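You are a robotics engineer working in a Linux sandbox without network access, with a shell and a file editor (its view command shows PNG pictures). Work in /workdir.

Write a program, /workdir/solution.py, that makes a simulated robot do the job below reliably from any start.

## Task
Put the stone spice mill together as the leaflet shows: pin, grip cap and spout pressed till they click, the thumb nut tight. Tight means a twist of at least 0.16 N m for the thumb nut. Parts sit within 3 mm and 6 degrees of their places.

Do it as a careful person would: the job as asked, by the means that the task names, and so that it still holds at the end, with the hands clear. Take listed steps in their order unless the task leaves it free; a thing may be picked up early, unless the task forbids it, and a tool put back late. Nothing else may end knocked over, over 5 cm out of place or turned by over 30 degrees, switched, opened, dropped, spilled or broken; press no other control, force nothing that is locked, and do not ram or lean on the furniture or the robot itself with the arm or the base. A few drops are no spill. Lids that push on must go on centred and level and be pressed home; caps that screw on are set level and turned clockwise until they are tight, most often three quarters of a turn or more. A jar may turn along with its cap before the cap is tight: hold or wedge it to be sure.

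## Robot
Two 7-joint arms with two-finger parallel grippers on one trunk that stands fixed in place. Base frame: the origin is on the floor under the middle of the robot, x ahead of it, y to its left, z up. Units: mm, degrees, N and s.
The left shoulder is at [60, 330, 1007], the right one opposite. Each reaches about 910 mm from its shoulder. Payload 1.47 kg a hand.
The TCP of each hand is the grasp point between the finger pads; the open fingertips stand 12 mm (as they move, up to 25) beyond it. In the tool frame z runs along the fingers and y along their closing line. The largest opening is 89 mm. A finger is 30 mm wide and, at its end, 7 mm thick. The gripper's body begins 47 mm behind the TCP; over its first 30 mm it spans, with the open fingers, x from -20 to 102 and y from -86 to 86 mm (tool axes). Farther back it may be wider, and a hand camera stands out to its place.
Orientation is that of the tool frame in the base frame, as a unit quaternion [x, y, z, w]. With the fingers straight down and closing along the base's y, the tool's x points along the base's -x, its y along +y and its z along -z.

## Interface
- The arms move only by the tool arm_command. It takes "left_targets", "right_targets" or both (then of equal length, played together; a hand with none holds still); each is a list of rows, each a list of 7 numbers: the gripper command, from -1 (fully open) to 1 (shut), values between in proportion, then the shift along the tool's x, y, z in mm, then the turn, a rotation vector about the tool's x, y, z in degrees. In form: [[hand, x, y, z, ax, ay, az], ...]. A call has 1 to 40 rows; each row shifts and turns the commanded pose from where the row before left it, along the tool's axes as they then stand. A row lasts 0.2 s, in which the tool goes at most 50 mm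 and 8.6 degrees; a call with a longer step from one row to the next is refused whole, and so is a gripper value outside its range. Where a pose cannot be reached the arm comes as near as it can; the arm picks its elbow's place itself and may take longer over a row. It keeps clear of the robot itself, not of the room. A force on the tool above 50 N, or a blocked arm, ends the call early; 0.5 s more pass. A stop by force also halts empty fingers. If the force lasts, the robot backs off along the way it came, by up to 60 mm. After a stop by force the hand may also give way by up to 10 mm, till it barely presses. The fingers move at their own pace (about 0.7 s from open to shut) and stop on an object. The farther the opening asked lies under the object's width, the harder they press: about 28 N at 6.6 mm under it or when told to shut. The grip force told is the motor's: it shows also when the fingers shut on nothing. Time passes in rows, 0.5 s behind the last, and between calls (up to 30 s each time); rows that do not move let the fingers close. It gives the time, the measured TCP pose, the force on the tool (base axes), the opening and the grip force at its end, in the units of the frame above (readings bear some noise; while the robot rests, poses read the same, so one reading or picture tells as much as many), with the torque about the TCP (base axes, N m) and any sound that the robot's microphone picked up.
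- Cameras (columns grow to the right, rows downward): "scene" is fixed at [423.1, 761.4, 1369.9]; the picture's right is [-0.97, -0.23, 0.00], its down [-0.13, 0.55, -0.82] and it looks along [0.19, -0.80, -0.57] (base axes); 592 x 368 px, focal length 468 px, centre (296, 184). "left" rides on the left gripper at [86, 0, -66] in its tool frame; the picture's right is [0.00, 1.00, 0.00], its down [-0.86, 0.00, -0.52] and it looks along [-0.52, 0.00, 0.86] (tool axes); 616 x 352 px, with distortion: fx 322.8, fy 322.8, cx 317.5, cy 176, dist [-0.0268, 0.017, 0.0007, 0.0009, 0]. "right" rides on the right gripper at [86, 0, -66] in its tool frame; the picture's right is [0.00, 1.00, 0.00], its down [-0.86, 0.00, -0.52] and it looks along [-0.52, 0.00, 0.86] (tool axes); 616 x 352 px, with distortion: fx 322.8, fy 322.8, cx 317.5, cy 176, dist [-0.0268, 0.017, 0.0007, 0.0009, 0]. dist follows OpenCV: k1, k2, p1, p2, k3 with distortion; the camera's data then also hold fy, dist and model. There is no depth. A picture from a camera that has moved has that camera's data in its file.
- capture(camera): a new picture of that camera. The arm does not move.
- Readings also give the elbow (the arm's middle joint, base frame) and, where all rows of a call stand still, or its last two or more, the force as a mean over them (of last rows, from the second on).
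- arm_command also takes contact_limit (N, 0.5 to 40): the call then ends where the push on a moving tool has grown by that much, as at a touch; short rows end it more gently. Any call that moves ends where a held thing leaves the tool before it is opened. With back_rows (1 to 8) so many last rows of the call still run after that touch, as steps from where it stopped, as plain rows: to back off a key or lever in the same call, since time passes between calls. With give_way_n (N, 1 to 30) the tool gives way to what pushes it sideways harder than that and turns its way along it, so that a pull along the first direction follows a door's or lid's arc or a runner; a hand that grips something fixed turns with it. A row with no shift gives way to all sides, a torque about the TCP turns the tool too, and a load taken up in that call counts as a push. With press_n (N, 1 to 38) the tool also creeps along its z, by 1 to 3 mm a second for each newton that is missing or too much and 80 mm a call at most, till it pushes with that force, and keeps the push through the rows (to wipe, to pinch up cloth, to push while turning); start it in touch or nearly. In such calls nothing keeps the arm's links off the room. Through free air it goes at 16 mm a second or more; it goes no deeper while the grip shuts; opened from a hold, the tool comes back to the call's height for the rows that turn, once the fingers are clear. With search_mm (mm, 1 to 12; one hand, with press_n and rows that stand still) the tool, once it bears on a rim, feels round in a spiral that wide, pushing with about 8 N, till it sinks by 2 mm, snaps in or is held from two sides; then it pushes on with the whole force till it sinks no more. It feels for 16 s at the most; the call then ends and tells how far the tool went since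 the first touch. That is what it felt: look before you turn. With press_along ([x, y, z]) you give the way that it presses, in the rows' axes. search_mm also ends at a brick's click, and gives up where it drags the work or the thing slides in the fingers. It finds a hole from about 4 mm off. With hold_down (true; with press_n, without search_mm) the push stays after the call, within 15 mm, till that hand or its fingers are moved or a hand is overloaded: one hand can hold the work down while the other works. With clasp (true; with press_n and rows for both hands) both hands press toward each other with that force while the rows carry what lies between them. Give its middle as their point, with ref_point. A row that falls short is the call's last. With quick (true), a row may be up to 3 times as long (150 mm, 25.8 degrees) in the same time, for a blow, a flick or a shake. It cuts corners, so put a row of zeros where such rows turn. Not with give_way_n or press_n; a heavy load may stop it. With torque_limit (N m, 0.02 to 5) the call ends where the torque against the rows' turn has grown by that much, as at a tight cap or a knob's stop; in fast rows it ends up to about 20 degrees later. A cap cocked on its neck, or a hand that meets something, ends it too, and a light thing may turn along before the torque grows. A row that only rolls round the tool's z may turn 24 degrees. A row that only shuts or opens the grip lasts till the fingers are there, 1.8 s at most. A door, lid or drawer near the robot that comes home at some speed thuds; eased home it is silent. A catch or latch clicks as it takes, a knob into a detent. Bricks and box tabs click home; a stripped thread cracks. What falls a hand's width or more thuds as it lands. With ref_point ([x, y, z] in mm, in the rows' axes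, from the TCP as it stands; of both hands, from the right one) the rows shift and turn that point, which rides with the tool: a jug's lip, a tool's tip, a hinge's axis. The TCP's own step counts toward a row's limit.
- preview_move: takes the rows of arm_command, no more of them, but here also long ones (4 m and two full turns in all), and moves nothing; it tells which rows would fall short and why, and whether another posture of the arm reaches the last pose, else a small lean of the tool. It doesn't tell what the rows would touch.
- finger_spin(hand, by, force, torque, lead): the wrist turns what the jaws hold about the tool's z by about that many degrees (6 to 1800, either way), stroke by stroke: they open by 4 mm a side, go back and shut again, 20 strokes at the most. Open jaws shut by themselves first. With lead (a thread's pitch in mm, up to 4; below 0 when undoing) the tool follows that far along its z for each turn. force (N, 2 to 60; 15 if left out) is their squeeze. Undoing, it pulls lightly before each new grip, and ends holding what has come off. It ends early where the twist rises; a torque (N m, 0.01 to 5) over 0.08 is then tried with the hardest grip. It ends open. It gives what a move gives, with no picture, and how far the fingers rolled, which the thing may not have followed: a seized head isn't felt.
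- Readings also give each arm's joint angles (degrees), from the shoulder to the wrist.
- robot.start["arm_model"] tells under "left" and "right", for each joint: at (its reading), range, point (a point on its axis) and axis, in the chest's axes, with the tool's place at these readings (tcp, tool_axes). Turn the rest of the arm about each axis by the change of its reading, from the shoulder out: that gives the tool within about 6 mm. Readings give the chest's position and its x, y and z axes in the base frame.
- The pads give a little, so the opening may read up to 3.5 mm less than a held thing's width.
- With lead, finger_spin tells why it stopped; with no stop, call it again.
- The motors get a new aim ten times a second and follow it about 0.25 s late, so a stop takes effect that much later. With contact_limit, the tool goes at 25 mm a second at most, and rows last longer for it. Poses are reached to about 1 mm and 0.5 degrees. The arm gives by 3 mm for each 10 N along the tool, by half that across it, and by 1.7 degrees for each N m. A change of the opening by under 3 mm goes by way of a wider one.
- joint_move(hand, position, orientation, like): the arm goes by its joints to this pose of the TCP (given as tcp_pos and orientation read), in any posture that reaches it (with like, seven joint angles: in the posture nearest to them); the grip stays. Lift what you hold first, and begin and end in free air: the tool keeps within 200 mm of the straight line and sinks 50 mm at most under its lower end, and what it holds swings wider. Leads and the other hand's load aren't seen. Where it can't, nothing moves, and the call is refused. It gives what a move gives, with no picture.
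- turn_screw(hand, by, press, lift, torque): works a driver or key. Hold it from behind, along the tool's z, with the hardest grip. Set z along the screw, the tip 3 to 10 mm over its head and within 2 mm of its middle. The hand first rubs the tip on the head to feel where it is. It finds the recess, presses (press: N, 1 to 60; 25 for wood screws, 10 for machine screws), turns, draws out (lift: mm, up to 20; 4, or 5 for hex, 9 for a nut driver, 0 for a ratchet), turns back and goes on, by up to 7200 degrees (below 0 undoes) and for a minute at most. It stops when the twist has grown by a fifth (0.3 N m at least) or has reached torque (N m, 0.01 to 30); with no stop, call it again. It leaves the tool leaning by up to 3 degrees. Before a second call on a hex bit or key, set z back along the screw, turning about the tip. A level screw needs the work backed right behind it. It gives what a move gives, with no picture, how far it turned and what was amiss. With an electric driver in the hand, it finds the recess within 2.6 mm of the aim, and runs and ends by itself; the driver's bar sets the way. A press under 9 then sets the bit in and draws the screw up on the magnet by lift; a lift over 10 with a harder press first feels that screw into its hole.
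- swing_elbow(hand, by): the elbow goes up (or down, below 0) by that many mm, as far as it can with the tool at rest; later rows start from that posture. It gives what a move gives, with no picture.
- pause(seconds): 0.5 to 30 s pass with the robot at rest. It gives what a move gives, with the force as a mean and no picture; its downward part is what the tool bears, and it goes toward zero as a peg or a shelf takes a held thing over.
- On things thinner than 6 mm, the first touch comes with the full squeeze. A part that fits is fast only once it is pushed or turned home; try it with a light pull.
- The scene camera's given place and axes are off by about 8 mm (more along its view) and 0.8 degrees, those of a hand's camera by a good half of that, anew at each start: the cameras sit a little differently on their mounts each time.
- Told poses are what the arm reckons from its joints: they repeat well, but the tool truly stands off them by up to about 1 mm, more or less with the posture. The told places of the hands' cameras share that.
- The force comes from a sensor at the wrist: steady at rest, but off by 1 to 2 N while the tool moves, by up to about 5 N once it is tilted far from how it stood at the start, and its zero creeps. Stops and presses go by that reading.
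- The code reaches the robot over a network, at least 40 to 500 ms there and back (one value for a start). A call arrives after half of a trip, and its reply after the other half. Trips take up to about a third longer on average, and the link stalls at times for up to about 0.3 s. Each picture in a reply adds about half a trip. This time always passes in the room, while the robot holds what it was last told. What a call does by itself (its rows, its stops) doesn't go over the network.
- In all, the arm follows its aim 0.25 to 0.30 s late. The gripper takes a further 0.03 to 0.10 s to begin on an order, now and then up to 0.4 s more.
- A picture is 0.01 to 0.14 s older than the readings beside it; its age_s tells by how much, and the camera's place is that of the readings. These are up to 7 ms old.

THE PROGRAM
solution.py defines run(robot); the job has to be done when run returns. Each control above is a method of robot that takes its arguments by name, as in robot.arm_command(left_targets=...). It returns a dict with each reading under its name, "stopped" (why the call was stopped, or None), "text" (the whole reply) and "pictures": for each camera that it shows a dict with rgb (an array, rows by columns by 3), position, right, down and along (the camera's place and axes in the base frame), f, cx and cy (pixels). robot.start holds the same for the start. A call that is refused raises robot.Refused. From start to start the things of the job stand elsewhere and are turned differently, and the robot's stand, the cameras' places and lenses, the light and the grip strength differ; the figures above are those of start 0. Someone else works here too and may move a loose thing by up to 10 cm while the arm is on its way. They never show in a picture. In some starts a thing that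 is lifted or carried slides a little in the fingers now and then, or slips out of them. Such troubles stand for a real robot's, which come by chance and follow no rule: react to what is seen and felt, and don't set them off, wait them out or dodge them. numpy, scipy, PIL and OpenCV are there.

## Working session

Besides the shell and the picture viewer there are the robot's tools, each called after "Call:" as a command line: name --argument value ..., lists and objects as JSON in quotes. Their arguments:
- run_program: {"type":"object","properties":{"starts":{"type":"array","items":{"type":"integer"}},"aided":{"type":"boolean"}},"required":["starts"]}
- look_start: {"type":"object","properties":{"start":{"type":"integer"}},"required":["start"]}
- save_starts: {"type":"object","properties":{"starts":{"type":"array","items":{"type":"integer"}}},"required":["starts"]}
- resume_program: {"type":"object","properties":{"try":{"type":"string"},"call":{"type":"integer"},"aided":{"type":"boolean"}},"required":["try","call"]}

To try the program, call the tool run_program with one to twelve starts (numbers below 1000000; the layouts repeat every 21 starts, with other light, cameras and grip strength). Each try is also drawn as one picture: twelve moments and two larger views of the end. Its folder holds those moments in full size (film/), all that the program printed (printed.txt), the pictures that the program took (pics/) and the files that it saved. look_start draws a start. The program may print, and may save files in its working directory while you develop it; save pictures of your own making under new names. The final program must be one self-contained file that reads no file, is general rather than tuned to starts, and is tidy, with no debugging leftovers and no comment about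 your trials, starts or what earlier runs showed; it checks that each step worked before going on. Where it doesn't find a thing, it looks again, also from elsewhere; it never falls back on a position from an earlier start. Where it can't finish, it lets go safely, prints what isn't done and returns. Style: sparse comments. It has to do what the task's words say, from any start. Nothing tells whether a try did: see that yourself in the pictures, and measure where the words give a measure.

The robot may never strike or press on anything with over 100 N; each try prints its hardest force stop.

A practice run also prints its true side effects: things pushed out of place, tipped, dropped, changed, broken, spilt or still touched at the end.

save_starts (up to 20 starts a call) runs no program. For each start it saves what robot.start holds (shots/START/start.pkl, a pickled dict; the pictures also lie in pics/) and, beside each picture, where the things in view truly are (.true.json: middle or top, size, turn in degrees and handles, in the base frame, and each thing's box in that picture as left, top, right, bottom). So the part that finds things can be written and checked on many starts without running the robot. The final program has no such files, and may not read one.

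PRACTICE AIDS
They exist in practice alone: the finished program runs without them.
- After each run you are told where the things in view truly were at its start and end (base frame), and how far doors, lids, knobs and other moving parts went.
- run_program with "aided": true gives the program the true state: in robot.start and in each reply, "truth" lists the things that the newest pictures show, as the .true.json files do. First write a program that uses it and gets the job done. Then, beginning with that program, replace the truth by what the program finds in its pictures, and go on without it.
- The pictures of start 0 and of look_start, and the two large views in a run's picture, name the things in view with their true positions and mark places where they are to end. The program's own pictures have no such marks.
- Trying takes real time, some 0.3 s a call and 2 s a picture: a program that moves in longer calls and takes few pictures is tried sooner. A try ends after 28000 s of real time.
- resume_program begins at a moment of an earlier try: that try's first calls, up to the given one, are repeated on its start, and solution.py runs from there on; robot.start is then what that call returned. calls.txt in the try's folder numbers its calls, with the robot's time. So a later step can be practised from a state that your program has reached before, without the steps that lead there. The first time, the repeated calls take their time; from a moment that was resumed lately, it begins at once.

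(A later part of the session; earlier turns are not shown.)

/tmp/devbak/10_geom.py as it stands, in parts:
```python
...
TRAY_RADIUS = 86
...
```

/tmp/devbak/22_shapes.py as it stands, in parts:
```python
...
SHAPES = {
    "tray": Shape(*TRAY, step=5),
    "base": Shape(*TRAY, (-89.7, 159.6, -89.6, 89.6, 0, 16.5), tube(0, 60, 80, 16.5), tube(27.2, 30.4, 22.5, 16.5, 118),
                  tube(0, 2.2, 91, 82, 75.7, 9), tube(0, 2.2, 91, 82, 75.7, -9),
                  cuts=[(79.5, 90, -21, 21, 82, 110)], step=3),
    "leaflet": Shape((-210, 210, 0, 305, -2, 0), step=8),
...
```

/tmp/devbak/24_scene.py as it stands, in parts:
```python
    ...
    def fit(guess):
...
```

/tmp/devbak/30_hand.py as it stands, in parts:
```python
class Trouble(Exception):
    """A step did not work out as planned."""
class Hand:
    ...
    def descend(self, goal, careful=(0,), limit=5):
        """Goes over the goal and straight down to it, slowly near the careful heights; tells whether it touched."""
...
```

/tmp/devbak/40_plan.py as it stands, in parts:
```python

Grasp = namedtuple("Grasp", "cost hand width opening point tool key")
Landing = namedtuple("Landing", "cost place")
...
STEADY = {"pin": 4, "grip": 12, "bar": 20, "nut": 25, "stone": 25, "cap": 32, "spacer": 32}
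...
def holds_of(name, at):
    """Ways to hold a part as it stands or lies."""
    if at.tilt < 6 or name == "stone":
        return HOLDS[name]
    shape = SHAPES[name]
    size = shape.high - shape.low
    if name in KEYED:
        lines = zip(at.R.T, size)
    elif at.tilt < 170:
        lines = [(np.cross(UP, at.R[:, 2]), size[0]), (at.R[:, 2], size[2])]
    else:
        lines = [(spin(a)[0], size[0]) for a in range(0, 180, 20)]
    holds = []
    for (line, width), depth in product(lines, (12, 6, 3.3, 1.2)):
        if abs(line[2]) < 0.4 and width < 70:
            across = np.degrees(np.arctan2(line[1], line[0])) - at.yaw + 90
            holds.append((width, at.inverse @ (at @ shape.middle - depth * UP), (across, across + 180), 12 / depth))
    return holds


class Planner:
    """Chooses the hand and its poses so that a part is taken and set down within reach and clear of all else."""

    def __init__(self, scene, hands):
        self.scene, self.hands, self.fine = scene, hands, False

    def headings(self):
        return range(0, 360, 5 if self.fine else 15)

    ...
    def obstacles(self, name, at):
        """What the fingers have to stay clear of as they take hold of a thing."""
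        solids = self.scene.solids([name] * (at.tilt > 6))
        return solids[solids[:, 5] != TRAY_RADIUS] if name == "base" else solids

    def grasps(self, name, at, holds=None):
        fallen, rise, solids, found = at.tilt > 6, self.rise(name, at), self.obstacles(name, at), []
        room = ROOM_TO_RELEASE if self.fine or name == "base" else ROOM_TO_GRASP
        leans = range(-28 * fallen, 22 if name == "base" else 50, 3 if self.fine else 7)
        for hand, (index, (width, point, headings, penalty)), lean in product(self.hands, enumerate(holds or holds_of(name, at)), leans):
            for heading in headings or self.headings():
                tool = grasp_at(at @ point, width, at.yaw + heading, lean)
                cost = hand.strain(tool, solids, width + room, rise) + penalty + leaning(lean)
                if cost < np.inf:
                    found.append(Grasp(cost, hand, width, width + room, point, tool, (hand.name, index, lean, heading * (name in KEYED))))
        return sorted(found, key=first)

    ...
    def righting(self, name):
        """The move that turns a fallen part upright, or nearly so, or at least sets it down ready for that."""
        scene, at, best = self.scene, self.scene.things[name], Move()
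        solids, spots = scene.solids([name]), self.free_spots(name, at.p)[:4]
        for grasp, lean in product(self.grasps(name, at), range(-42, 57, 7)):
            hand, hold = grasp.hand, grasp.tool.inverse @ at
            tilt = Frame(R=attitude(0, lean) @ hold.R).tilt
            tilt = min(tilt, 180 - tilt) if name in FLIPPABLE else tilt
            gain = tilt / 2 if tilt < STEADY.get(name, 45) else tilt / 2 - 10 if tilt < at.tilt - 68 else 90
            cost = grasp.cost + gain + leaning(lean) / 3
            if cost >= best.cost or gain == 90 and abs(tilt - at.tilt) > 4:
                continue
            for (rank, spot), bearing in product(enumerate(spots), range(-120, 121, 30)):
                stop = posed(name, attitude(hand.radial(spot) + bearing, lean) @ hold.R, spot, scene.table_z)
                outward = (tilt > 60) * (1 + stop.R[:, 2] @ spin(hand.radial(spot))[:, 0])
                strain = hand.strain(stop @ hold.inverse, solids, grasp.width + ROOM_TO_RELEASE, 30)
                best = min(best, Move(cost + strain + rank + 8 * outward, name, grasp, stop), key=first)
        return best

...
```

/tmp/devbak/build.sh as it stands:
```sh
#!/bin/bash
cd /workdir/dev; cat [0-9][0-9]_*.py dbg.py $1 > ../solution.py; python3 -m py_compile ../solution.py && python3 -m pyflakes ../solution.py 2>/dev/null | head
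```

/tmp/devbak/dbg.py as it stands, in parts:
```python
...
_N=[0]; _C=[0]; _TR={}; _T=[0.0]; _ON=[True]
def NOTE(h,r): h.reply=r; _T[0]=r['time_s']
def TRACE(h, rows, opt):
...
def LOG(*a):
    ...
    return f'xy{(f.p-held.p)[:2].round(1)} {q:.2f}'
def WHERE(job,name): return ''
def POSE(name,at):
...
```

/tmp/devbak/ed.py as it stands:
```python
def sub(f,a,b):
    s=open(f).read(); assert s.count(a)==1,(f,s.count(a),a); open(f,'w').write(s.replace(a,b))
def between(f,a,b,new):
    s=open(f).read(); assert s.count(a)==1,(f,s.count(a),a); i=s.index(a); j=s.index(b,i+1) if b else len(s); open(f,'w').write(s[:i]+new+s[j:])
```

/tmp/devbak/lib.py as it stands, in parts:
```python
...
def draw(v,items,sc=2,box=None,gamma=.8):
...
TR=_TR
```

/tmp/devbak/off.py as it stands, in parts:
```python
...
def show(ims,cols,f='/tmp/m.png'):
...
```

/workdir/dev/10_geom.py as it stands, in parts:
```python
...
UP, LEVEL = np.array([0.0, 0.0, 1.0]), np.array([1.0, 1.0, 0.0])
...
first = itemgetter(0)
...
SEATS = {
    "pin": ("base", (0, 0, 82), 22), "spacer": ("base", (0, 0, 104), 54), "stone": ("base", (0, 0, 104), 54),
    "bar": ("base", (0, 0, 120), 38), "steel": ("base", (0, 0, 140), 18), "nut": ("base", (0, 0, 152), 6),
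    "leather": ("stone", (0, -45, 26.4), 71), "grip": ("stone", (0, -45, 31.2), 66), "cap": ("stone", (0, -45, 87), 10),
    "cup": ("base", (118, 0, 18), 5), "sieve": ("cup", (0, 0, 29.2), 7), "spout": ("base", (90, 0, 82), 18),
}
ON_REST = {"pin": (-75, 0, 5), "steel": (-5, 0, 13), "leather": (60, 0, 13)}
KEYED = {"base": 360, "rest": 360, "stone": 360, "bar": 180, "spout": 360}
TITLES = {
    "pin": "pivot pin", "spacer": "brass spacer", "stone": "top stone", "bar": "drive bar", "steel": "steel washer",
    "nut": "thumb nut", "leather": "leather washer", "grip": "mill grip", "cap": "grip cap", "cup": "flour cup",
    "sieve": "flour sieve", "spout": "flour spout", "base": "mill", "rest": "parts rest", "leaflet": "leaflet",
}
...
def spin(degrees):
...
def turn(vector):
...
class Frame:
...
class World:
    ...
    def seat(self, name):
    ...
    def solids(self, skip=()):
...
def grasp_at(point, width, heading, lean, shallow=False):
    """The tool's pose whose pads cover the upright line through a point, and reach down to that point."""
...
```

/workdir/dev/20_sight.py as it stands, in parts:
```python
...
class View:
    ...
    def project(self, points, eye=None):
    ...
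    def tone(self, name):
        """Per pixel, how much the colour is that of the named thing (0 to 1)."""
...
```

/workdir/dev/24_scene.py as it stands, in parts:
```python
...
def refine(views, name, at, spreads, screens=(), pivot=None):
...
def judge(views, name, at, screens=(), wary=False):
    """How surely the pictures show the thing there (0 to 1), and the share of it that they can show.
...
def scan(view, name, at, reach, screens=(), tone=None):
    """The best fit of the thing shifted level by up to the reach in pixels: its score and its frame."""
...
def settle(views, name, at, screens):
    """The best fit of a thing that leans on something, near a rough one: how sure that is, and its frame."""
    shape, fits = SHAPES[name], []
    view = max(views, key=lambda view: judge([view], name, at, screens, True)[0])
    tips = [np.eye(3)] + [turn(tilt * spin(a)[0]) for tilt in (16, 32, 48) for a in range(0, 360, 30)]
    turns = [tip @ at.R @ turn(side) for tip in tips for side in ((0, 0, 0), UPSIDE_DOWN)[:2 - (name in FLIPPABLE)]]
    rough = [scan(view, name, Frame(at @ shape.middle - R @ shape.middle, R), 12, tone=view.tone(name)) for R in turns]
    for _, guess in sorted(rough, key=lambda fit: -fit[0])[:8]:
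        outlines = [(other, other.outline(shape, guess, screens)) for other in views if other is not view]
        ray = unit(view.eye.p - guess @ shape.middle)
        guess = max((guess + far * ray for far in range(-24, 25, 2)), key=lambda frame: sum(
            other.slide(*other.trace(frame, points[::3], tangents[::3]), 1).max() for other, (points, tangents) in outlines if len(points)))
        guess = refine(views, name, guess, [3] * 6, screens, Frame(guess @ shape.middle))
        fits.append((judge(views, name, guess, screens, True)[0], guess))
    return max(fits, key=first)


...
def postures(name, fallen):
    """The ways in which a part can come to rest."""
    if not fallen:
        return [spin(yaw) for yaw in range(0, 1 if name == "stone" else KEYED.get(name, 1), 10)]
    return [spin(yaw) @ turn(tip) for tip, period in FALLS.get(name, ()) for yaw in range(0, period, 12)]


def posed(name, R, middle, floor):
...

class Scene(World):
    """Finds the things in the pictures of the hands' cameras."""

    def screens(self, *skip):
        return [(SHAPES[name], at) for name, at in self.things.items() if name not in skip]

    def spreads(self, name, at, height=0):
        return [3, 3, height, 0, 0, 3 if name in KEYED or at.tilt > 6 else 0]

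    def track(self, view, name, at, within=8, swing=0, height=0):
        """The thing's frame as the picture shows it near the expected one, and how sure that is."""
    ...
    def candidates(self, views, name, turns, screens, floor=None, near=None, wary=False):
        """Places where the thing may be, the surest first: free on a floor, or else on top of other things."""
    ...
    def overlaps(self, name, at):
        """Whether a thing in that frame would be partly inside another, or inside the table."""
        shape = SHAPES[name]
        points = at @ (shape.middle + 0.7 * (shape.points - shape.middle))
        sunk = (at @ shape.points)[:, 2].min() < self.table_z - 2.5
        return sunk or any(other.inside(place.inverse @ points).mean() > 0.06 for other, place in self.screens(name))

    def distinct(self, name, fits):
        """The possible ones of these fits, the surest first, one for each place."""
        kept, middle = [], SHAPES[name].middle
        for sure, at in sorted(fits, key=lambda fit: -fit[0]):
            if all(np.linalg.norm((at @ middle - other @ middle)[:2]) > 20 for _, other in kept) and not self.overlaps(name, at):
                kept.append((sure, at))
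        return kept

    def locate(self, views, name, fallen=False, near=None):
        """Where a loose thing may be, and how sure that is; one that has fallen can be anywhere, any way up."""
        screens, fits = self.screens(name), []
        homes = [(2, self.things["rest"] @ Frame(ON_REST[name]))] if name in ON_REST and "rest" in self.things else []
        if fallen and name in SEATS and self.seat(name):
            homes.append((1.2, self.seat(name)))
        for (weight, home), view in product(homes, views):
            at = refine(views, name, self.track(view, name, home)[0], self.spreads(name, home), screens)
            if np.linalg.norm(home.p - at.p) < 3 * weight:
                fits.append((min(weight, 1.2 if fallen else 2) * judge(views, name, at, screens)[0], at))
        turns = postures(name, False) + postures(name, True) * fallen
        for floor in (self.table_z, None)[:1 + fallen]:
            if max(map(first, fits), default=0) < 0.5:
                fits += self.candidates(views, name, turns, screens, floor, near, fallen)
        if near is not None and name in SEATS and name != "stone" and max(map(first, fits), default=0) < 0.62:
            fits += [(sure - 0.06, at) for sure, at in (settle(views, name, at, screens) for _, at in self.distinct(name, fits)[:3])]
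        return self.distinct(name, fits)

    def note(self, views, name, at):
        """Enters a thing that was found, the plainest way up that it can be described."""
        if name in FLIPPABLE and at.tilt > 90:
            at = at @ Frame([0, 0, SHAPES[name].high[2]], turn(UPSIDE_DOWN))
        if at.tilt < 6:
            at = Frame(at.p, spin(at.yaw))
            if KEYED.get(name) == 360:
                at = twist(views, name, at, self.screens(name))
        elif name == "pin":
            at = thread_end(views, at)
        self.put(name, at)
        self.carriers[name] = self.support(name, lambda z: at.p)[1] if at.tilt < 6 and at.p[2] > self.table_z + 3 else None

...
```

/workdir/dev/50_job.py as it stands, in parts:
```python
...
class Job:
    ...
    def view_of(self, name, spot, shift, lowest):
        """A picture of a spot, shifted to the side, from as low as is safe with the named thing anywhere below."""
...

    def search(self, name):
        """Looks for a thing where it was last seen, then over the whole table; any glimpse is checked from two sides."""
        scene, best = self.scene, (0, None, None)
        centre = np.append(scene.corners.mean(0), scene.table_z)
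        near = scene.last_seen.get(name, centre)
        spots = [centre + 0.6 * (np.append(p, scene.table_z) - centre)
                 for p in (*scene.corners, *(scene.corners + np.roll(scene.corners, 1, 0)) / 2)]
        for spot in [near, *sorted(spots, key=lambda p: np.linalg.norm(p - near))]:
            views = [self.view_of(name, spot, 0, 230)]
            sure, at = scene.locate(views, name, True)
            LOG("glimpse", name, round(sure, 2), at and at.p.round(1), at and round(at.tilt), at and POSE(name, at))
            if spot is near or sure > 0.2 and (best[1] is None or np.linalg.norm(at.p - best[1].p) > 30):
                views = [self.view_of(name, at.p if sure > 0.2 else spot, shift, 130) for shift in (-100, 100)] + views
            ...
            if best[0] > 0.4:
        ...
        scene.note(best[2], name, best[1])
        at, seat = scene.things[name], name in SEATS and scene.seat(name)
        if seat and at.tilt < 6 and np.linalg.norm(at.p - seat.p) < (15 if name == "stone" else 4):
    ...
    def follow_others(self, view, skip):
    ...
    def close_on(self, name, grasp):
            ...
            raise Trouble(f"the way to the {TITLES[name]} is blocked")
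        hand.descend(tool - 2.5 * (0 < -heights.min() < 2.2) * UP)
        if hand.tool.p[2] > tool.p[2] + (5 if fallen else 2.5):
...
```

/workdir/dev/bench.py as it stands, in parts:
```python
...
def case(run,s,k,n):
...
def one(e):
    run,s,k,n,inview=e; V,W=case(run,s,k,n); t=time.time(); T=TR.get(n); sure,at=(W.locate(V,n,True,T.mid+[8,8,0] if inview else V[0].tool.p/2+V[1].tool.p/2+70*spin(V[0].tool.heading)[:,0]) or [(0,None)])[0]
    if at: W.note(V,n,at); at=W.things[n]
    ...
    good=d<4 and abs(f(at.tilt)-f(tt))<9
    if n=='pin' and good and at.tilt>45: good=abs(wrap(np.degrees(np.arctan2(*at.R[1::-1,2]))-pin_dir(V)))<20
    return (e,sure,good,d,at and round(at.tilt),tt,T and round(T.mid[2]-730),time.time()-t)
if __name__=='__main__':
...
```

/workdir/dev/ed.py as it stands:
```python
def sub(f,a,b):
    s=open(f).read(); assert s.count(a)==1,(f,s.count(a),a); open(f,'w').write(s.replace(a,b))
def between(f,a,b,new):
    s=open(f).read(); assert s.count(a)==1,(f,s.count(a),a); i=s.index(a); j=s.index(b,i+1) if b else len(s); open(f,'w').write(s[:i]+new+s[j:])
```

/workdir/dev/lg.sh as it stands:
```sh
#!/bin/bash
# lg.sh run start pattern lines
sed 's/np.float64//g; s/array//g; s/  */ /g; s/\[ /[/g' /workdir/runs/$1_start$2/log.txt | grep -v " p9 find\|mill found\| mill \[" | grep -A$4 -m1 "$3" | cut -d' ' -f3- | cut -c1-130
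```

```bash
cd /workdir/dev; export OMP_NUM_THREADS=1; cat > e1.py <<'E'
from ed import *
between('bench.py',"    if n=='pin' and good","    return (e,sure","    if n=='pin' and at and d<20: cv2.imwrite(f'/tmp/pin_{s}_{k}.png',draw(V[1],[V[1].project(at@[[0,0,z] for z in range(0,77,4)]),V[1].project(at@[[0,0,z] for z in np.arange(62,76,.5)])],1,60))\n")
f='40_plan.py'
sub(f,'"cost hand width opening point tool key"','"cost hand width opening point shallow tool key"')
sub(f,'''solids[solids[:, 5] != TRAY_RADIUS] if''','''solids[solids[:, 5] >= 0] if''')
sub(f,'''            for heading in headings or self.headings():
                tool = grasp_at(at @ point, width, at.yaw + heading, lean)
''','''            shallow = 0 < (at @ point)[2] - lowest < 2.2
            for heading in headings or self.headings():
                tool = grasp_at(at @ point, width, at.yaw + heading, lean, shallow)
''')
sub(f,'width + room, point, tool,','width + room, point, shallow, tool,')
sub(f,'''        leans = range(-28 * fallen''','''        lowest = (at @ SHAPES[name].points)[:, 2].min()
        leans = range(-28 * fallen''')
between(f,'    if name in KEYED:\n        lines','class Planner','''    if name in KEYED:
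        lines = zip(at.R.T, size, [True] * 3)
    elif 20 < at.tilt < 160:
        lines = [(np.cross(UP, at.R[:, 2]), size[0], False), (at.R[:, 2], size[2], True)]
    else:
        lines = [(spin(a)[0], size[0], False) for a in range(0, 180, 20)]
    holds = []
    for (line, width, flat), depth in product(lines, (12, 6, 3.3, 1.2, -3)):
        if abs(line[2]) < 0.4 and width < 70 and (flat or depth > 0):
            across = np.degrees(np.arctan2(line[1], line[0])) - at.yaw + 90
            holds.append((width, at.inverse @ (at @ shape.middle - depth * UP), (across, across + 180), 12 / max(depth, 0.6)))
    return holds


''')
sub(f,'''            gain = tilt / 2 if tilt < STEADY.get(name, 45) else tilt / 2 - 10 if tilt < at.tilt - 68 else 90
''','''            gain = tilt / 2 if tilt < STEADY.get(name, 45) else 25 + abs(tilt - 88) / 2 if tilt < 103 and at.tilt > 120 else 90
''')
f='50_job.py'
sub(f,'hand.descend(tool - 2.5 * (0 < -heights.min() < 2.2) * UP)','hand.descend(tool - 2.5 * grasp.shallow * UP, limit=3)')
between(f,'    def search(self, name):','        at, seat = ','''    def sightings(self, name):
        """Looks where a thing was last seen, then over the whole table, and checks each lead from two sides."""
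        scene, checked = self.scene, []
        centre = np.append(scene.corners.mean(0), scene.table_z)
        last = scene.last_seen.get(name, centre)
        spots = [centre + 0.6 * (np.append(p, scene.table_z) - centre)
                 for p in (*scene.corners, *(scene.corners + np.roll(scene.corners, 1, 0)) / 2)]
        for spot in [last, *sorted(spots, key=lambda p: np.linalg.norm(p - last))]:
            wide = self.view_of(name, spot, 0, 230)
            leads = [at @ SHAPES[name].middle for sure, at in scene.locate([wide], name, True)[:3] if sure > 0.2]
            LOG("glimpse", name, [p.round() for p in leads])
            for lead in leads + [spot] * (spot is last):
                if all(np.linalg.norm((lead - other)[:2]) > 35 for other in checked):
                    checked.append(lead)
                    views = [self.view_of(name, lead, shift, 130) for shift in (-100, 100)] + [wide]
                    for sure, at in scene.locate(views, name, True, lead)[:1]:
                        LOG("checked", name, round(sure, 2), at.p.round(1), round(at.tilt), POSE(name, at), "wide", SHOT(wide))
                        yield sure, at, views

    def search(self, name):
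        scene, best = self.scene, (0, None, None)
        for sighting in self.sightings(name):
            best = max(best, sighting, key=first)
            if best[0] > 0.32:
                break
        if best[0] < 0.22:
            raise Trouble(f"the {TITLES[name]} is not in sight")
        scene.note(best[2], name, best[1])
''')
sub('dbg.py','def WHERE','def SHOT(v): return v.shot\ndef WHERE')
sub('dbg.py','def NOTE(','''_look=Hand.look
def _numbered(h):
    v=_look(h); v.shot=_N[0]-1; return v
Hand.look=_numbered
def NOTE(''')
E
python3 e1.py; ./build.sh; rm -f /tmp/pin_*; time python3 bench.py all
```

```text
GOOD pin0.36 pin0.48 pin0.43 pin0.40 pin0.36 pin0.39 pin0.41 sto0.43 sto0.44 bar0.72 gri0.69 cap0.75 cup0.63 sie0.62 spo0.73 sto0.48 gri0.59 gri0.53 gri0.71 cap0.76 cap0.71 ste0.64 ste0.62 ste0.63 lea0.43 lea0.78 gri0.67 gri0.68 gri0.74 sie0.66 spo0.74 ste0.61 nut0.65 cup0.62 cup0.45 bar0.75 ste0.50 ste0.61 nut0.64 lea0.31 gri0.64 cup0.51 sie0.59 res0.22 spa0.11 sto0.36 ste0.33 ste0.38 nut0.55 pin0.51
ABSENT pin0.22 pin0.11 pin0.47(13/47) pin0.12 ste0.01 ste0.06 spa0.09 spa0.12 sie0.12 sie0.15 pin0.16 pin0.12 spa0.13 spa0.17 sto0.26 ste0.15 lea0.67(7/236) lea0.00 pin0.47(8/22) pin0.34(8/25)
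BAD 18 13 14 pin 0.45 d211 tilt 0/90 z5
BAD 18 13 39 pin 0.31 d13 tilt 90/90 z5
BAD 18 15 19 pin 0.47 d5 tilt 90/90 z5
BAD 18 15 54 pin 0.56 d218 tilt 0/90 z5
BAD 18 16 42 steel 0.24 d2 tilt 36/48 z10
BAD 18 20 132 sieve 0.18 d6 tilt 90/40 z22
BAD 18 7 33 pin 0.34 d1 tilt 0/180 z38
BAD 18 7 105 steel 0.27 d4 tilt 0/157 z12
BAD 18 7 231 leather 0.00 d40 tilt 0/161 z6
BAD 18 8 19 pin 0.32 d5 tilt 82/90 z5
time 4.0 10
real	2m41.901s
user	5m10.585s
sys	0m0.556s
```

```bash
cd /workdir/dev; export OMP_NUM_THREADS=1; cat > t28.py <<'E'
from bench import *
ims=[cv2.resize(cv2.imread(f),None,fx=1.5,fy=1.5) for f in sorted(glob.glob('/tmp/pin_*'))][:12]
for s,k,n in (('13',14,'pin'),('15',54,'pin'),('20',132,'sieve'),('7',105,'steel')):
    V,W=case(18,s,k,n); T=TR[n]; L=W.locate(V,n,True,T.mid); print(s,k,[(round(q,2),a.p.round(),round(a.tilt)) for q,a in L[:3]],[round(judge([v],n,L[0][1],W.screens(n))[0],2) for v in V])
    ims+=[draw(v,[(SHAPES[n],L[0][1])],2,45) for v in V]
show(ims,8)
E
python3 t28.py
```

```text
13 14 [(np.float64(0.45), array([703.,  34., 813.]), 0), (np.float64(0.42), array([766., -95., 736.]), 90), (np.float64(0.26), array([ 764., -117.,  736.]), 90)] [0.0, np.float64(0.35), np.float64(0.37)]
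15 54 [(np.float64(0.56), array([661.,  22., 812.]), 0), (np.float64(0.03), array([ 522., -220.,  735.]), 0)] [np.float64(0.47), 0.0, 0.0]
20 132 [(np.float64(0.18), array([ 603., -117.,  758.]), 90), (np.float64(0.03), array([ 670., -200.,  758.]), 90), (np.float64(0.02), array([676., -79., 781.]), 90)] [np.float64(0.32), np.float64(0.16), np.float64(0.14)]
7 105 [(np.float64(0.27), array([ 542., -146.,  744.]), 0), (np.float64(0.07), array([ 469., -173.,  731.]), 0), (np.float64(0.04), array([ 498., -200.,  731.]), 0)] [np.float64(0.3), np.float64(0.33), np.float64(0.43)]
```

View /tmp/m.png

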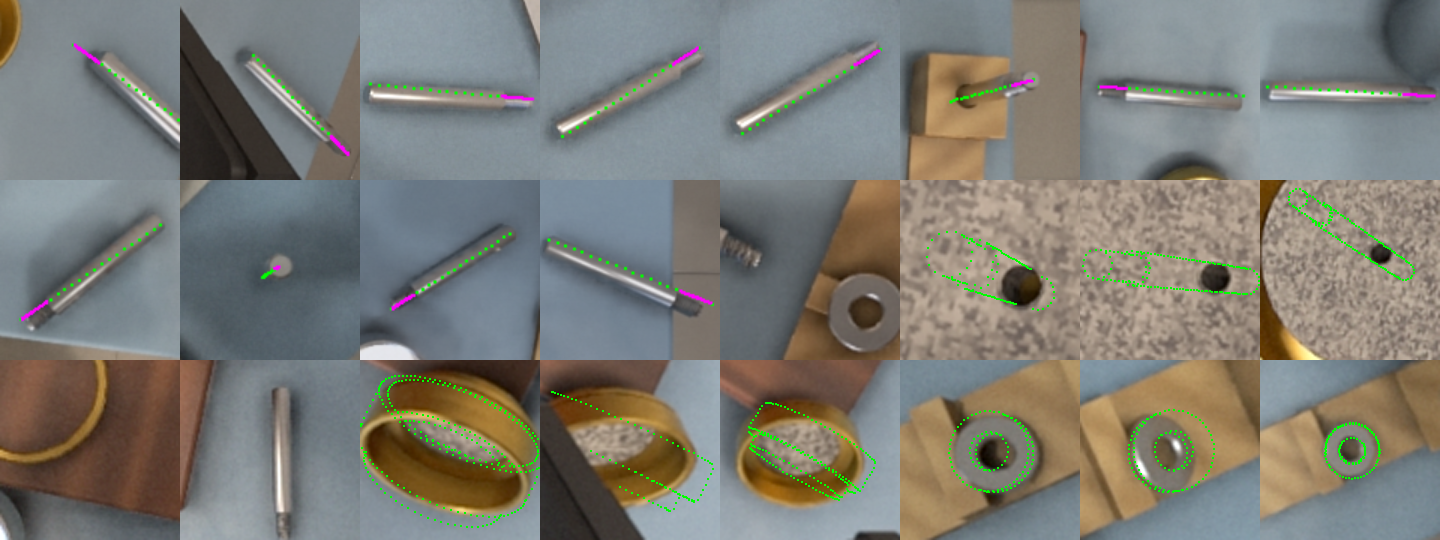

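```bash
cd /workdir/dev; export OMP_NUM_THREADS=1; cat > t29.py <<'E'
from bench import *
s,k,n='20',132,'sieve'; V,W=case(18,s,k,n); T=TR[n]; sc=W.screens(n); shape=SHAPES[n]; print(T.mid)
c=W.candidates(V,n,postures(n,False)+postures(n,True),sc,W.table_z,T.mid,True); print([(round(q,2),(a@shape.middle).round(),round(a.tilt)) for q,a in c])
best=[]
for tilt in (40,140):
  for a in range(0,360,15):
    R=turn(tilt*spin(a)[0]); g=Frame(T.mid-R@shape.middle,R); g=refine(V,n,g,[3]*6,sc,Frame(T.mid)); best.append((judge(V,n,g,sc,True)[0],tilt,a,g))
q,t,a,g=max(best,key=first); print(q,t,a,g.tilt,g@shape.middle,W.overlaps(n,g),[round(judge([v],n,g,sc,True)[0],2) for v in V],[round(scan(v,n,g,3,tone=v.tone(n))[0],2) for v in V])
at=c[0][1]; print('angle',np.degrees(np.arccos(at.R[:,2]@g.R[:,2]))); q,f=settle(V,n,at,sc); print(q,f.tilt,f@shape.middle,W.overlaps(n,f))
E
python3 t29.py
```

```text
[ 614. -117.  752.]
[(np.float64(0.2), array([ 617., -121.,  741.]), 180), (np.float64(0.18), array([ 614., -117.,  758.]), 90), (np.float64(0.13), array([ 611., -116.,  741.]), 180), (np.float64(0.12), array([ 618., -125.,  741.]), 180), (np.float64(0.03), array([ 662., -194.,  758.]), 90)]
0.5330523007283978 40 75 39.750510111623925 [ 613.88 -116.45  750.35] True [np.float64(0.47), np.float64(0.19), np.float64(0.58)] [np.float32(0.64), np.float32(0.42), np.float32(0.77)]
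angle 140.2494898883761
0.3607676575292847 35.38112149971134 [ 613.62 -115.06  752.75] False
```

```bash
cd /workdir/dev; export OMP_NUM_THREADS=1; cat > e1.py <<'E'
from ed import *
f='24_scene.py'
sub(f,'< self.table_z - 2.5','< self.table_z - 4')
between(f,'    def distinct(','    def note(','''    def locate(self, views, name, fallen=False, near=None):
        """Where a loose thing may be, and how sure that is; one that has fallen can be anywhere, any way up."""
        screens, fits = self.screens(name), []
        homes = [self.things["rest"] @ Frame(ON_REST[name])] if name in ON_REST and "rest" in self.things else []
        if name in self.last_seen:
            homes = [home for home in (*homes, name in SEATS and self.seat(name))
                     if home and np.linalg.norm((home.p - self.last_seen[name])[:2]) < 50]
        for home, view in product(homes, views):
            at = refine(views, name, self.track(view, name, home)[0], self.spreads(name, home), screens)
            if np.linalg.norm(home.p - at.p) < 6:
                lined = sorted(scan(other, name, at, 1, screens)[0] for other in views)[len(views) // 2]
                fits.append((min(1.2 * judge(views, name, at, screens)[0], 2 * lined) if fallen else 2 * judge(views, name, at, screens)[0], at))
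        turns = postures(name, False) + postures(name, True) * fallen
        for floor in (self.table_z, None)[:1 + fallen]:
            if max((sure for sure, at in fits if not self.overlaps(name, at)), default=0) < 0.5:
                fits += self.candidates(views, name, turns, screens, floor, near, fallen)
        if near is not None and name in SEATS and name != "stone" and max(map(first, fits), default=0) < 0.62:
            fits += [(sure - 0.06, at) for _, rough in distinct(name, fits)[:3] for sure, at in settle(views, name, rough, screens)]
        return distinct(name, [(sure, at) for sure, at in fits if not self.overlaps(name, at)])

''')
sub(f,'''class Scene(World):''','''def distinct(name, fits):
    """The surest fit for each place, the surest first."""
    kept, middle = [], SHAPES[name].middle
    for sure, at in sorted(fits, key=lambda fit: -fit[0]):
        if all(np.linalg.norm((at @ middle - other @ middle)[:2]) > 20 for _, other in kept):
            kept.append((sure, at))
    return kept


class Scene(World):''')
sub(f,'''    """The best fit of a thing that leans on something, near a rough one: how sure that is, and its frame."""''','''    """Fits of a thing that leans on something, near a rough one, each with how sure it is."""''')
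sub(f,'''        fits.append((judge(views, name, guess, screens, True)[0], guess))
    return max(fits, key=first)
''','''        fits.append((judge(views, name, guess, screens, True)[0], guess))
    return fits
''')
sub('bench.py',"t=time.time(); T=TR.get(n);","t=time.time(); T=TR.get(n); W.last_seen[n]=T.mid if T else np.zeros(3);")
E
python3 e1.py; ./build.sh; python3 bench.py sieve steel leather spacer; sed 's/np.float64//g; s/array//g' ../runs/018_start1/log.txt | grep -v "p9 find" | sed -n '1,8p' | cut -c1-250
```

```text
GOOD ste0.26 sie0.62 ste0.64 ste0.62 ste0.63 lea0.43 lea0.78 sie0.66 ste0.61 ste0.54 ste0.61 lea0.31 sie0.34 sie0.59 spa0.11 ste0.33 ste0.38 lea0.67
ABSENT ste0.01 ste0.06 spa0.09 spa0.12 sie0.12 sie0.15 spa0.13 spa0.17 ste0.15 lea0.67(7/236) lea0.00
BAD 18 7 105 steel 0.27 d4 tilt 0/157 z12
time 3.5 9
44s #22 p9 survey 729.2 {'base': 0.8, 'stone': 0.9, 'rest': 1.5, 'cup': 1.3, 'sieve': 1.0, 'spout': 0.9, 'bar': 0.8, 'grip': 0.8, 'cap': 0.9, 'nut': 0.8, 'spacer': 0.9, 'pin': 559.6, 'steel': 1.1, 'leather': 1.2}
44s #22 p9 plan pin inf None None None False
44s #22 p9 TROUBLE pin no hand can get at the pivot pin 
77s #24 p10  mill found 0.71 [ 0.  -0.1  0. ] true[-0.2  0.1  0.8] yaw-0.1
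89s #27 p11 glimpse pin 0.52 [764.5  55.4 838.2] 90 true d[   6.2 -359.8  -65.2] tilt0
101s #31 p13 checked pin 0.49 (([923.4, 161.8, 734.2]), 90, 'true d[-118.7 -504.2   38.8] tilt0')
101s #31 p13 plan pin inf None None None False
101s #31 p13 TROUBLE pin no hand can get at the pivot pin 
```

```bash
cd /workdir/dev; export OMP_NUM_THREADS=1; cat > e1.py <<'E'
from ed import *
f='24_scene.py'
between(f,'        if name in self.last_seen:\n            homes','        for home, view in product(homes','''        if not fallen:
            fits += [(0.5, home) for home in homes]
        elif name in SEATS and (seat := self.seat(name)) and np.linalg.norm((seat.p - self.last_seen.get(name, 0))[:2]) < 50:
            homes.append(seat)
''')
sub(f,'''                lined = sorted(scan(other, name, at, 1, screens)[0] for other in views)[len(views) // 2]
                fits.append((min(1.2 * judge(views, name, at, screens)[0], 2 * lined) if fallen else 2 * judge(views, name, at, screens)[0], at))
''','''                sure, lined = judge(views, name, at, screens)[0], np.median([scan(other, name, at, 1, screens)[0] for other in views])
                fits.append((min(1.2 * sure, 2 * lined) if fallen else 0.4 + sure, at))
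''')
sub('50_job.py','''            leads = [at''','''            self.follow_others(wide, name)
            leads = [at''')
E
python3 e1.py; cd ../runs; for s in 16 17 18; do sed 's/np.float64//g; s/array//g; s/  */ /g; s/\[ /[/g' 018_start$s/log.txt | grep -B2 "TROUBLE \(stone\|cup\|sieve\|cap\|grip\|spout\) the" | grep -v "^--" | cut -d' ' -f3- | cut -c1-120 | grep -v "plan\|TROUBLE"; done;  ../dev/lg.sh 018 16 "TROUBLE spout" 9 | tail -7
```

```text
p16 pick stone [7.4 -7.3 0. ] -11.7 0.1 true[43.2 -12.8 0.4] yaw10.3
p181 pick cup [-7.7 -2.9 0. ] 0.0 0.1 true[-5.6 -3.6 0.4]
p189 pick sieve [-8.1 -4.7 0. ] 0.0 0.07 true[-3.7 -19.9 0.4]
p197 pick spout [-0.6 -0.2 0. ] -0.1 0.6 true[-0.3 -0.4 0.4] yaw-0.6
p197 shut 38.0 [-0.2 -0.6 0.1] [1.4 1.4 0.1]
p202 pick spout [0.1 0.5 0. ] -0.1 0.58 true[-1. -0.2 0.4] yaw-0.0
p202 shut 38.0 [0.5 0.1 0.6] [1.2 1.3 0.2]
p40 pick grip [-1.1 -1. 0. ] 0.0 0.63 true[1. 0.6 0.7]
p40 shut 20.8 [-0.3 -0.6 -0.5] [-0.3 0.7 -0.1]
p63 pick cap [7.3 -5.7 0. ] 0.0 0.0 true[-80.4 -27.2 0.7]
p127 pick grip [-0.3 -1.3 0. ] 0.0 0.0 true[-13.6 41.8 -3.5] tilt90
p201 plan spout 11.9 spout (('left', 3, 21, 0), 36) None False
p202 pick spout [0.1 0.5 0. ] -0.1 0.58 true[-1. -0.2 0.4] yaw-0.0
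p202 shut 38.0 [0.5 0.1 0.6] [1.2 1.3 0.2]
p202 TROUBLE spout the flour spout slipped out of the fingers 
p204 glimpse spout 0.81 [584.5 -50.4 747.6] 180 true d[-2.5 -0.6 0.4] tilt0
p206 checked spout 0.69 (([583.1, -50.5, 729.6]), 0, 'true d[-1.1 -0.5 0.4] tilt0')
p206 plan spout 13.9 spout (('left', 3, 21, 0), 36) None False
```

```bash
cd /workdir/runs; sed 's/np.float64//g; s/array//g; s/  */ /g; s/\[ /[/g' 018_start15/log.txt | grep -B3 -A1 " slid " | cut -d' ' -f3- | cut -c1-150; for s in 7 13 17; do grep -h -B3 -A3 " slid " 018_start$s/log.txt | sed 's/np.float64//g; s/array//g; s/  */ /g; s/\[ /[/g' | cut -d' ' -f3- | cut -c1-150 | grep "plan\|slid\|checked" | head -3; done
```

```text
p25 plan pin 44.3 base (('right', 0, 14, 135), -34) (([682., 68., 730.]), 0) True
p26 pick base [-0.8 -1.4 0. ] 0.0 0.68 true[-0. -0.5 0.1] yaw-0.5
p26 shut 6.0 [-0.4 1.6 0.3] [0.8 2.4 0.4]
p26 slid base [4.9 8.6 0.2] [0.08 0.04 -0.16] 5.2 None
p27 mill found 0.65 [6.4 -0.4 0. ] true[-0.9 -2.2 0.1] yaw-0.2
p27 plan pin 48.0 base (('right', 1, 14, 150), -21) (([667., 62., 730.]), 0) True
p28 pick base [-0.4 -1.7 0. ] 0.1 0.72 true[-0.5 -0.5 0.1] yaw-0.2
p28 shut 4.8 [-1.1 1.4 0.3] [0.1 2.1 0.1]
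p28 slid base [9.3 4.8 0.3] [0.1 -0.36 -0.57] 4.0 None
p29 mill found 0.64 [5.1 0.1 0. ] true[-0.7 -0.9 0.1] yaw0.4
p29 plan pin 49.7 base (('right', 2, 14, 165), -7) (([657., 51., 730.]), 0) True
p30 pick base [-0.7 -1.2 0. ] 0.2 0.66 true[0. 0.4 0.1] yaw0.2
p30 shut 4.8 [-0.4 1.2 -0.3] [-2.2 1. 1.5]
p30 slid base [9.4 4.8 0.2] [-0.09 -0.14 -0.12] 4.0 None
p31 mill found 0.65 [5.6 1.5 0. ] true[-0.5 -0.7 0.1] yaw-0.3
p31 plan pin 59.3 base (('right', 3, 14, 180), 5) (([657., 74., 730.]), 0) True
p32 pick base [-0.6 -0.5 0. ] -0.2 0.65 true[0. -0.2 0.1] yaw-0.1
p32 shut 5.6 [-0.6 1.1 -1. ] [0. 2.6 0.4]
p32 slid base [3.5 -10.8 0.3] [-0.07 -0.19 0.52] 5.6 None
p33 mill found 0.65 [2.5 3.4 0. ] true[-1. -1.7 0.1] yaw-0.3
p33 plan pin 55.0 base (('right', 3, 14, 180), 3) (([641., 64., 730.]), 0) True
p34 pick base [-1.2 -1.1 0. ] -0.1 0.66 true[0.2 -0.6 0.1] yaw-0.2
p34 shut 5.6 [-0.5 0.6 -0.7] [-1.8 1. 0.5]
p34 slid base [10.3 -1.7 0.1] [-0.13 -0.21 -0.13] 4.8 None
p35 mill found 0.65 [3.4 2.9 0. ] true[-1. -1.6 0.1] yaw-0.4
p35 plan pin 56.1 base (('right', 3, 14, 180), -1) (([667., 82., 730.]), 0) True
p36 pick base [-0.5 -1.2 0. ] -0.1 0.7 true[-0.5 -0.4 0.1] yaw-0.3
p36 shut 5.6 [-0.3 1.2 -0.4] [-1.5 2. 0.9]
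p36 slid base [-8.9 -12.8 5. ] [-0.32 0.2 0.63] 6.8 None
p37 mill found 0.65 [-0.9 1. 0. ] true[-1.5 -1.6 0.1] yaw0.1
p37 plan pin 57.0 base (('right', 3, 14, 180), 0) (([677., 92., 730.]), 0) True
p38 pick base [-0.5 -1.3 0. ] 1.2 0.64 true[-1. -0.3 0.1] yaw-1.1
p38 shut 5.2 [-0.8 1.1 0.2] [0.8 1.1 0.5]
p38 slid base [-7.2 -10.9 2.5] [-0.12 -0.16 0.69] 6.4 None
p39 mill found 0.66 [-1.2 0. 0. ] true[-0.6 -1.4 0.1] yaw0.0
p39 plan pin 48.8 base (('right', 2, 14, 165), -15) (([653., 69., 730.]), 0) True
p40 pick base [-0.2 -0.9 0. ] 0.2 0.66 true[-0.4 -0.5 0.1] yaw-0.2
p40 shut 4.8 [-0.4 1.1 0.3] [-1.1 1.4 -0.1]
p40 slid base [7.9 3.7 0.4] [-0.12 -0.19 -0.11] 4.0 None
p41 mill found 0.67 [6.5 2. 0. ] true[-1. -1.8 0.1] yaw0.0
p41 plan pin 50.3 base (('right', 3, 14, 180), -3) (([644., 59., 730.]), 0) True
p42 pick base [-0.7 -1.3 0. ] -5.8 0.6 true[-0.2 -0.6 0.1] yaw5.8
p42 shut 6.4 [-0.6 1.2 -0.8] [-1.1 2.1 0.5]
p42 slid base [8.5 4.4 0.5] [0. -0.11 -0.42] 6.4 None
p43 mill found 0.68 [9.6 3.5 0. ] true[-1. -0.9 0.1] yaw-0.0
p43 plan pin 43.7 base (('right', 3, 14, 180), -4) (([660., 38., 730.]), 0) True
p44 pick base [-0.7 -0.6 0. ] -0.0 0.7 true[-0.3 -0.3 0.1] yaw0.0
p44 shut 5.6 [0.1 1.3 0.2] [-1.5 1.2 1. ]
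p44 slid base [-1.1 11.1 0.3] [0.14 -0.12 0.07] 4.8 None
p45 mill found 0.66 [6.5 0.4 0. ] true[-1.4 -1.9 0.1] yaw0.2
p45 plan pin 44.4 base (('right', 4, 14, 195), 7) (([664., 24., 730.]), 0) True
p46 pick base [-1.1 -1.5 0. ] 1.3 0.63 true[-0.4 -0.4 0.1] yaw-1.1
p46 shut 6.0 [-0.3 1.3 -0.2] [-1.6 2.2 0.4]
p46 slid base [-0.6 10.5 0.1] [0.03 0.04 0.18] 5.2 None
p47 mill found 0.69 [5. 2.3 0. ] true[-1. -1.7 0.1] yaw0.3
p47 plan pin 47.0 base (('right', 4, 14, 195), 4) (([653., 14., 730.]), 0) True
p48 pick base [-0.3 -1. 0. ] 1.4 0.65 true[-0.7 -0.7 0.1] yaw-1.0
p48 shut 6.4 [-0.5 1.3 -0. ] [-2.2 1.5 0.9]
p48 slid base [6.6 10. 0.3] [0.01 -0.12 0.15] 5.2 None
p49 mill found 0.66 [5.4 2.5 0. ] true[-0.9 -2.1 0.1] yaw-0.4
p77 plan stone 38.7 stone (('left', 0, 28, 105), -6) (([841., 250., 731.]), 0) True
p78 slid stone [2.5 -0.8 0.9] [-0.17 -0.11 -0.09] 7.8 None
p81 checked stone 0.37 (([840.8, 247.8, 730.7]), 0, 'true d[1.2 0.2 -1. ] tilt0')
p15 plan stone 36.6 stone (('left', 0, 28, 105), -2) (([839., 259., 729.]), 0) True
p16 slid stone [2. -1.3 0. ] [-0.1 -0.08 0. ] 7.6 None
p19 checked stone 0.48 (([839.4, 257.5, 729.3]), 0, 'true d[0.6 1.5 0.5] tilt0')
```

```bash
cd /workdir; ls; ls dev; wc -l dev/[0-9]*.py; cat dev/build.sh; ls runs | tail -20
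```

```text
__pycache__
dev
pics
runs
shots
solution.py
start0
tab.py
10_geom.py
20_sight.py
22_shapes.py
24_scene.py
30_hand.py
40_plan.py
50_job.py
ba.json
ba.py
base0.py
bench.py
build.sh
c1.py
c2.py
c3.py
c4.py
c5.py
cal.json
dbg.py
drop.py
e1.py
ed.py
ex1.py
ex2.py
ex3.py
ex4.py
ex5.py
ex6.py
exh.py
feas.py
k1.py
lg.sh
lib.py
map.py
mont.py
off.py
old
prof.py
pw.py
sv.py
t1.py
t10.py
t11.py
t12.py
t13.py
t14.py
t15.py
t16.py
t17.py
t18.py
t19.py
t2.py
t20.py
t21.py
t22.py
t23.py
t24.py
t25.py
t26.py
t27.py
t28.py
t29.py
t3.py
t4.py
t5.py
t6.py
t7.py
t8.py
t9.py
v1.py
   295 dev/10_geom.py
   267 dev/20_sight.py
    64 dev/22_shapes.py
   379 dev/24_scene.py
   201 dev/30_hand.py
   220 dev/40_plan.py
   506 dev/50_job.py
  1932 total
#!/bin/bash
cd /workdir/dev; cat [0-9][0-9]_*.py dbg.py $1 > ../solution.py; python3 -m py_compile ../solution.py && python3 -m pyflakes ../solution.py 2>/dev/null | head
017_start0
017_start11
017_start12
017_start14
017_start2
017_start3
017_start4
017_start5
017_start6
017_start9
018_start1
018_start13
018_start15
018_start16
018_start17
018_start18
018_start19
018_start20
018_start7
018_start8
```

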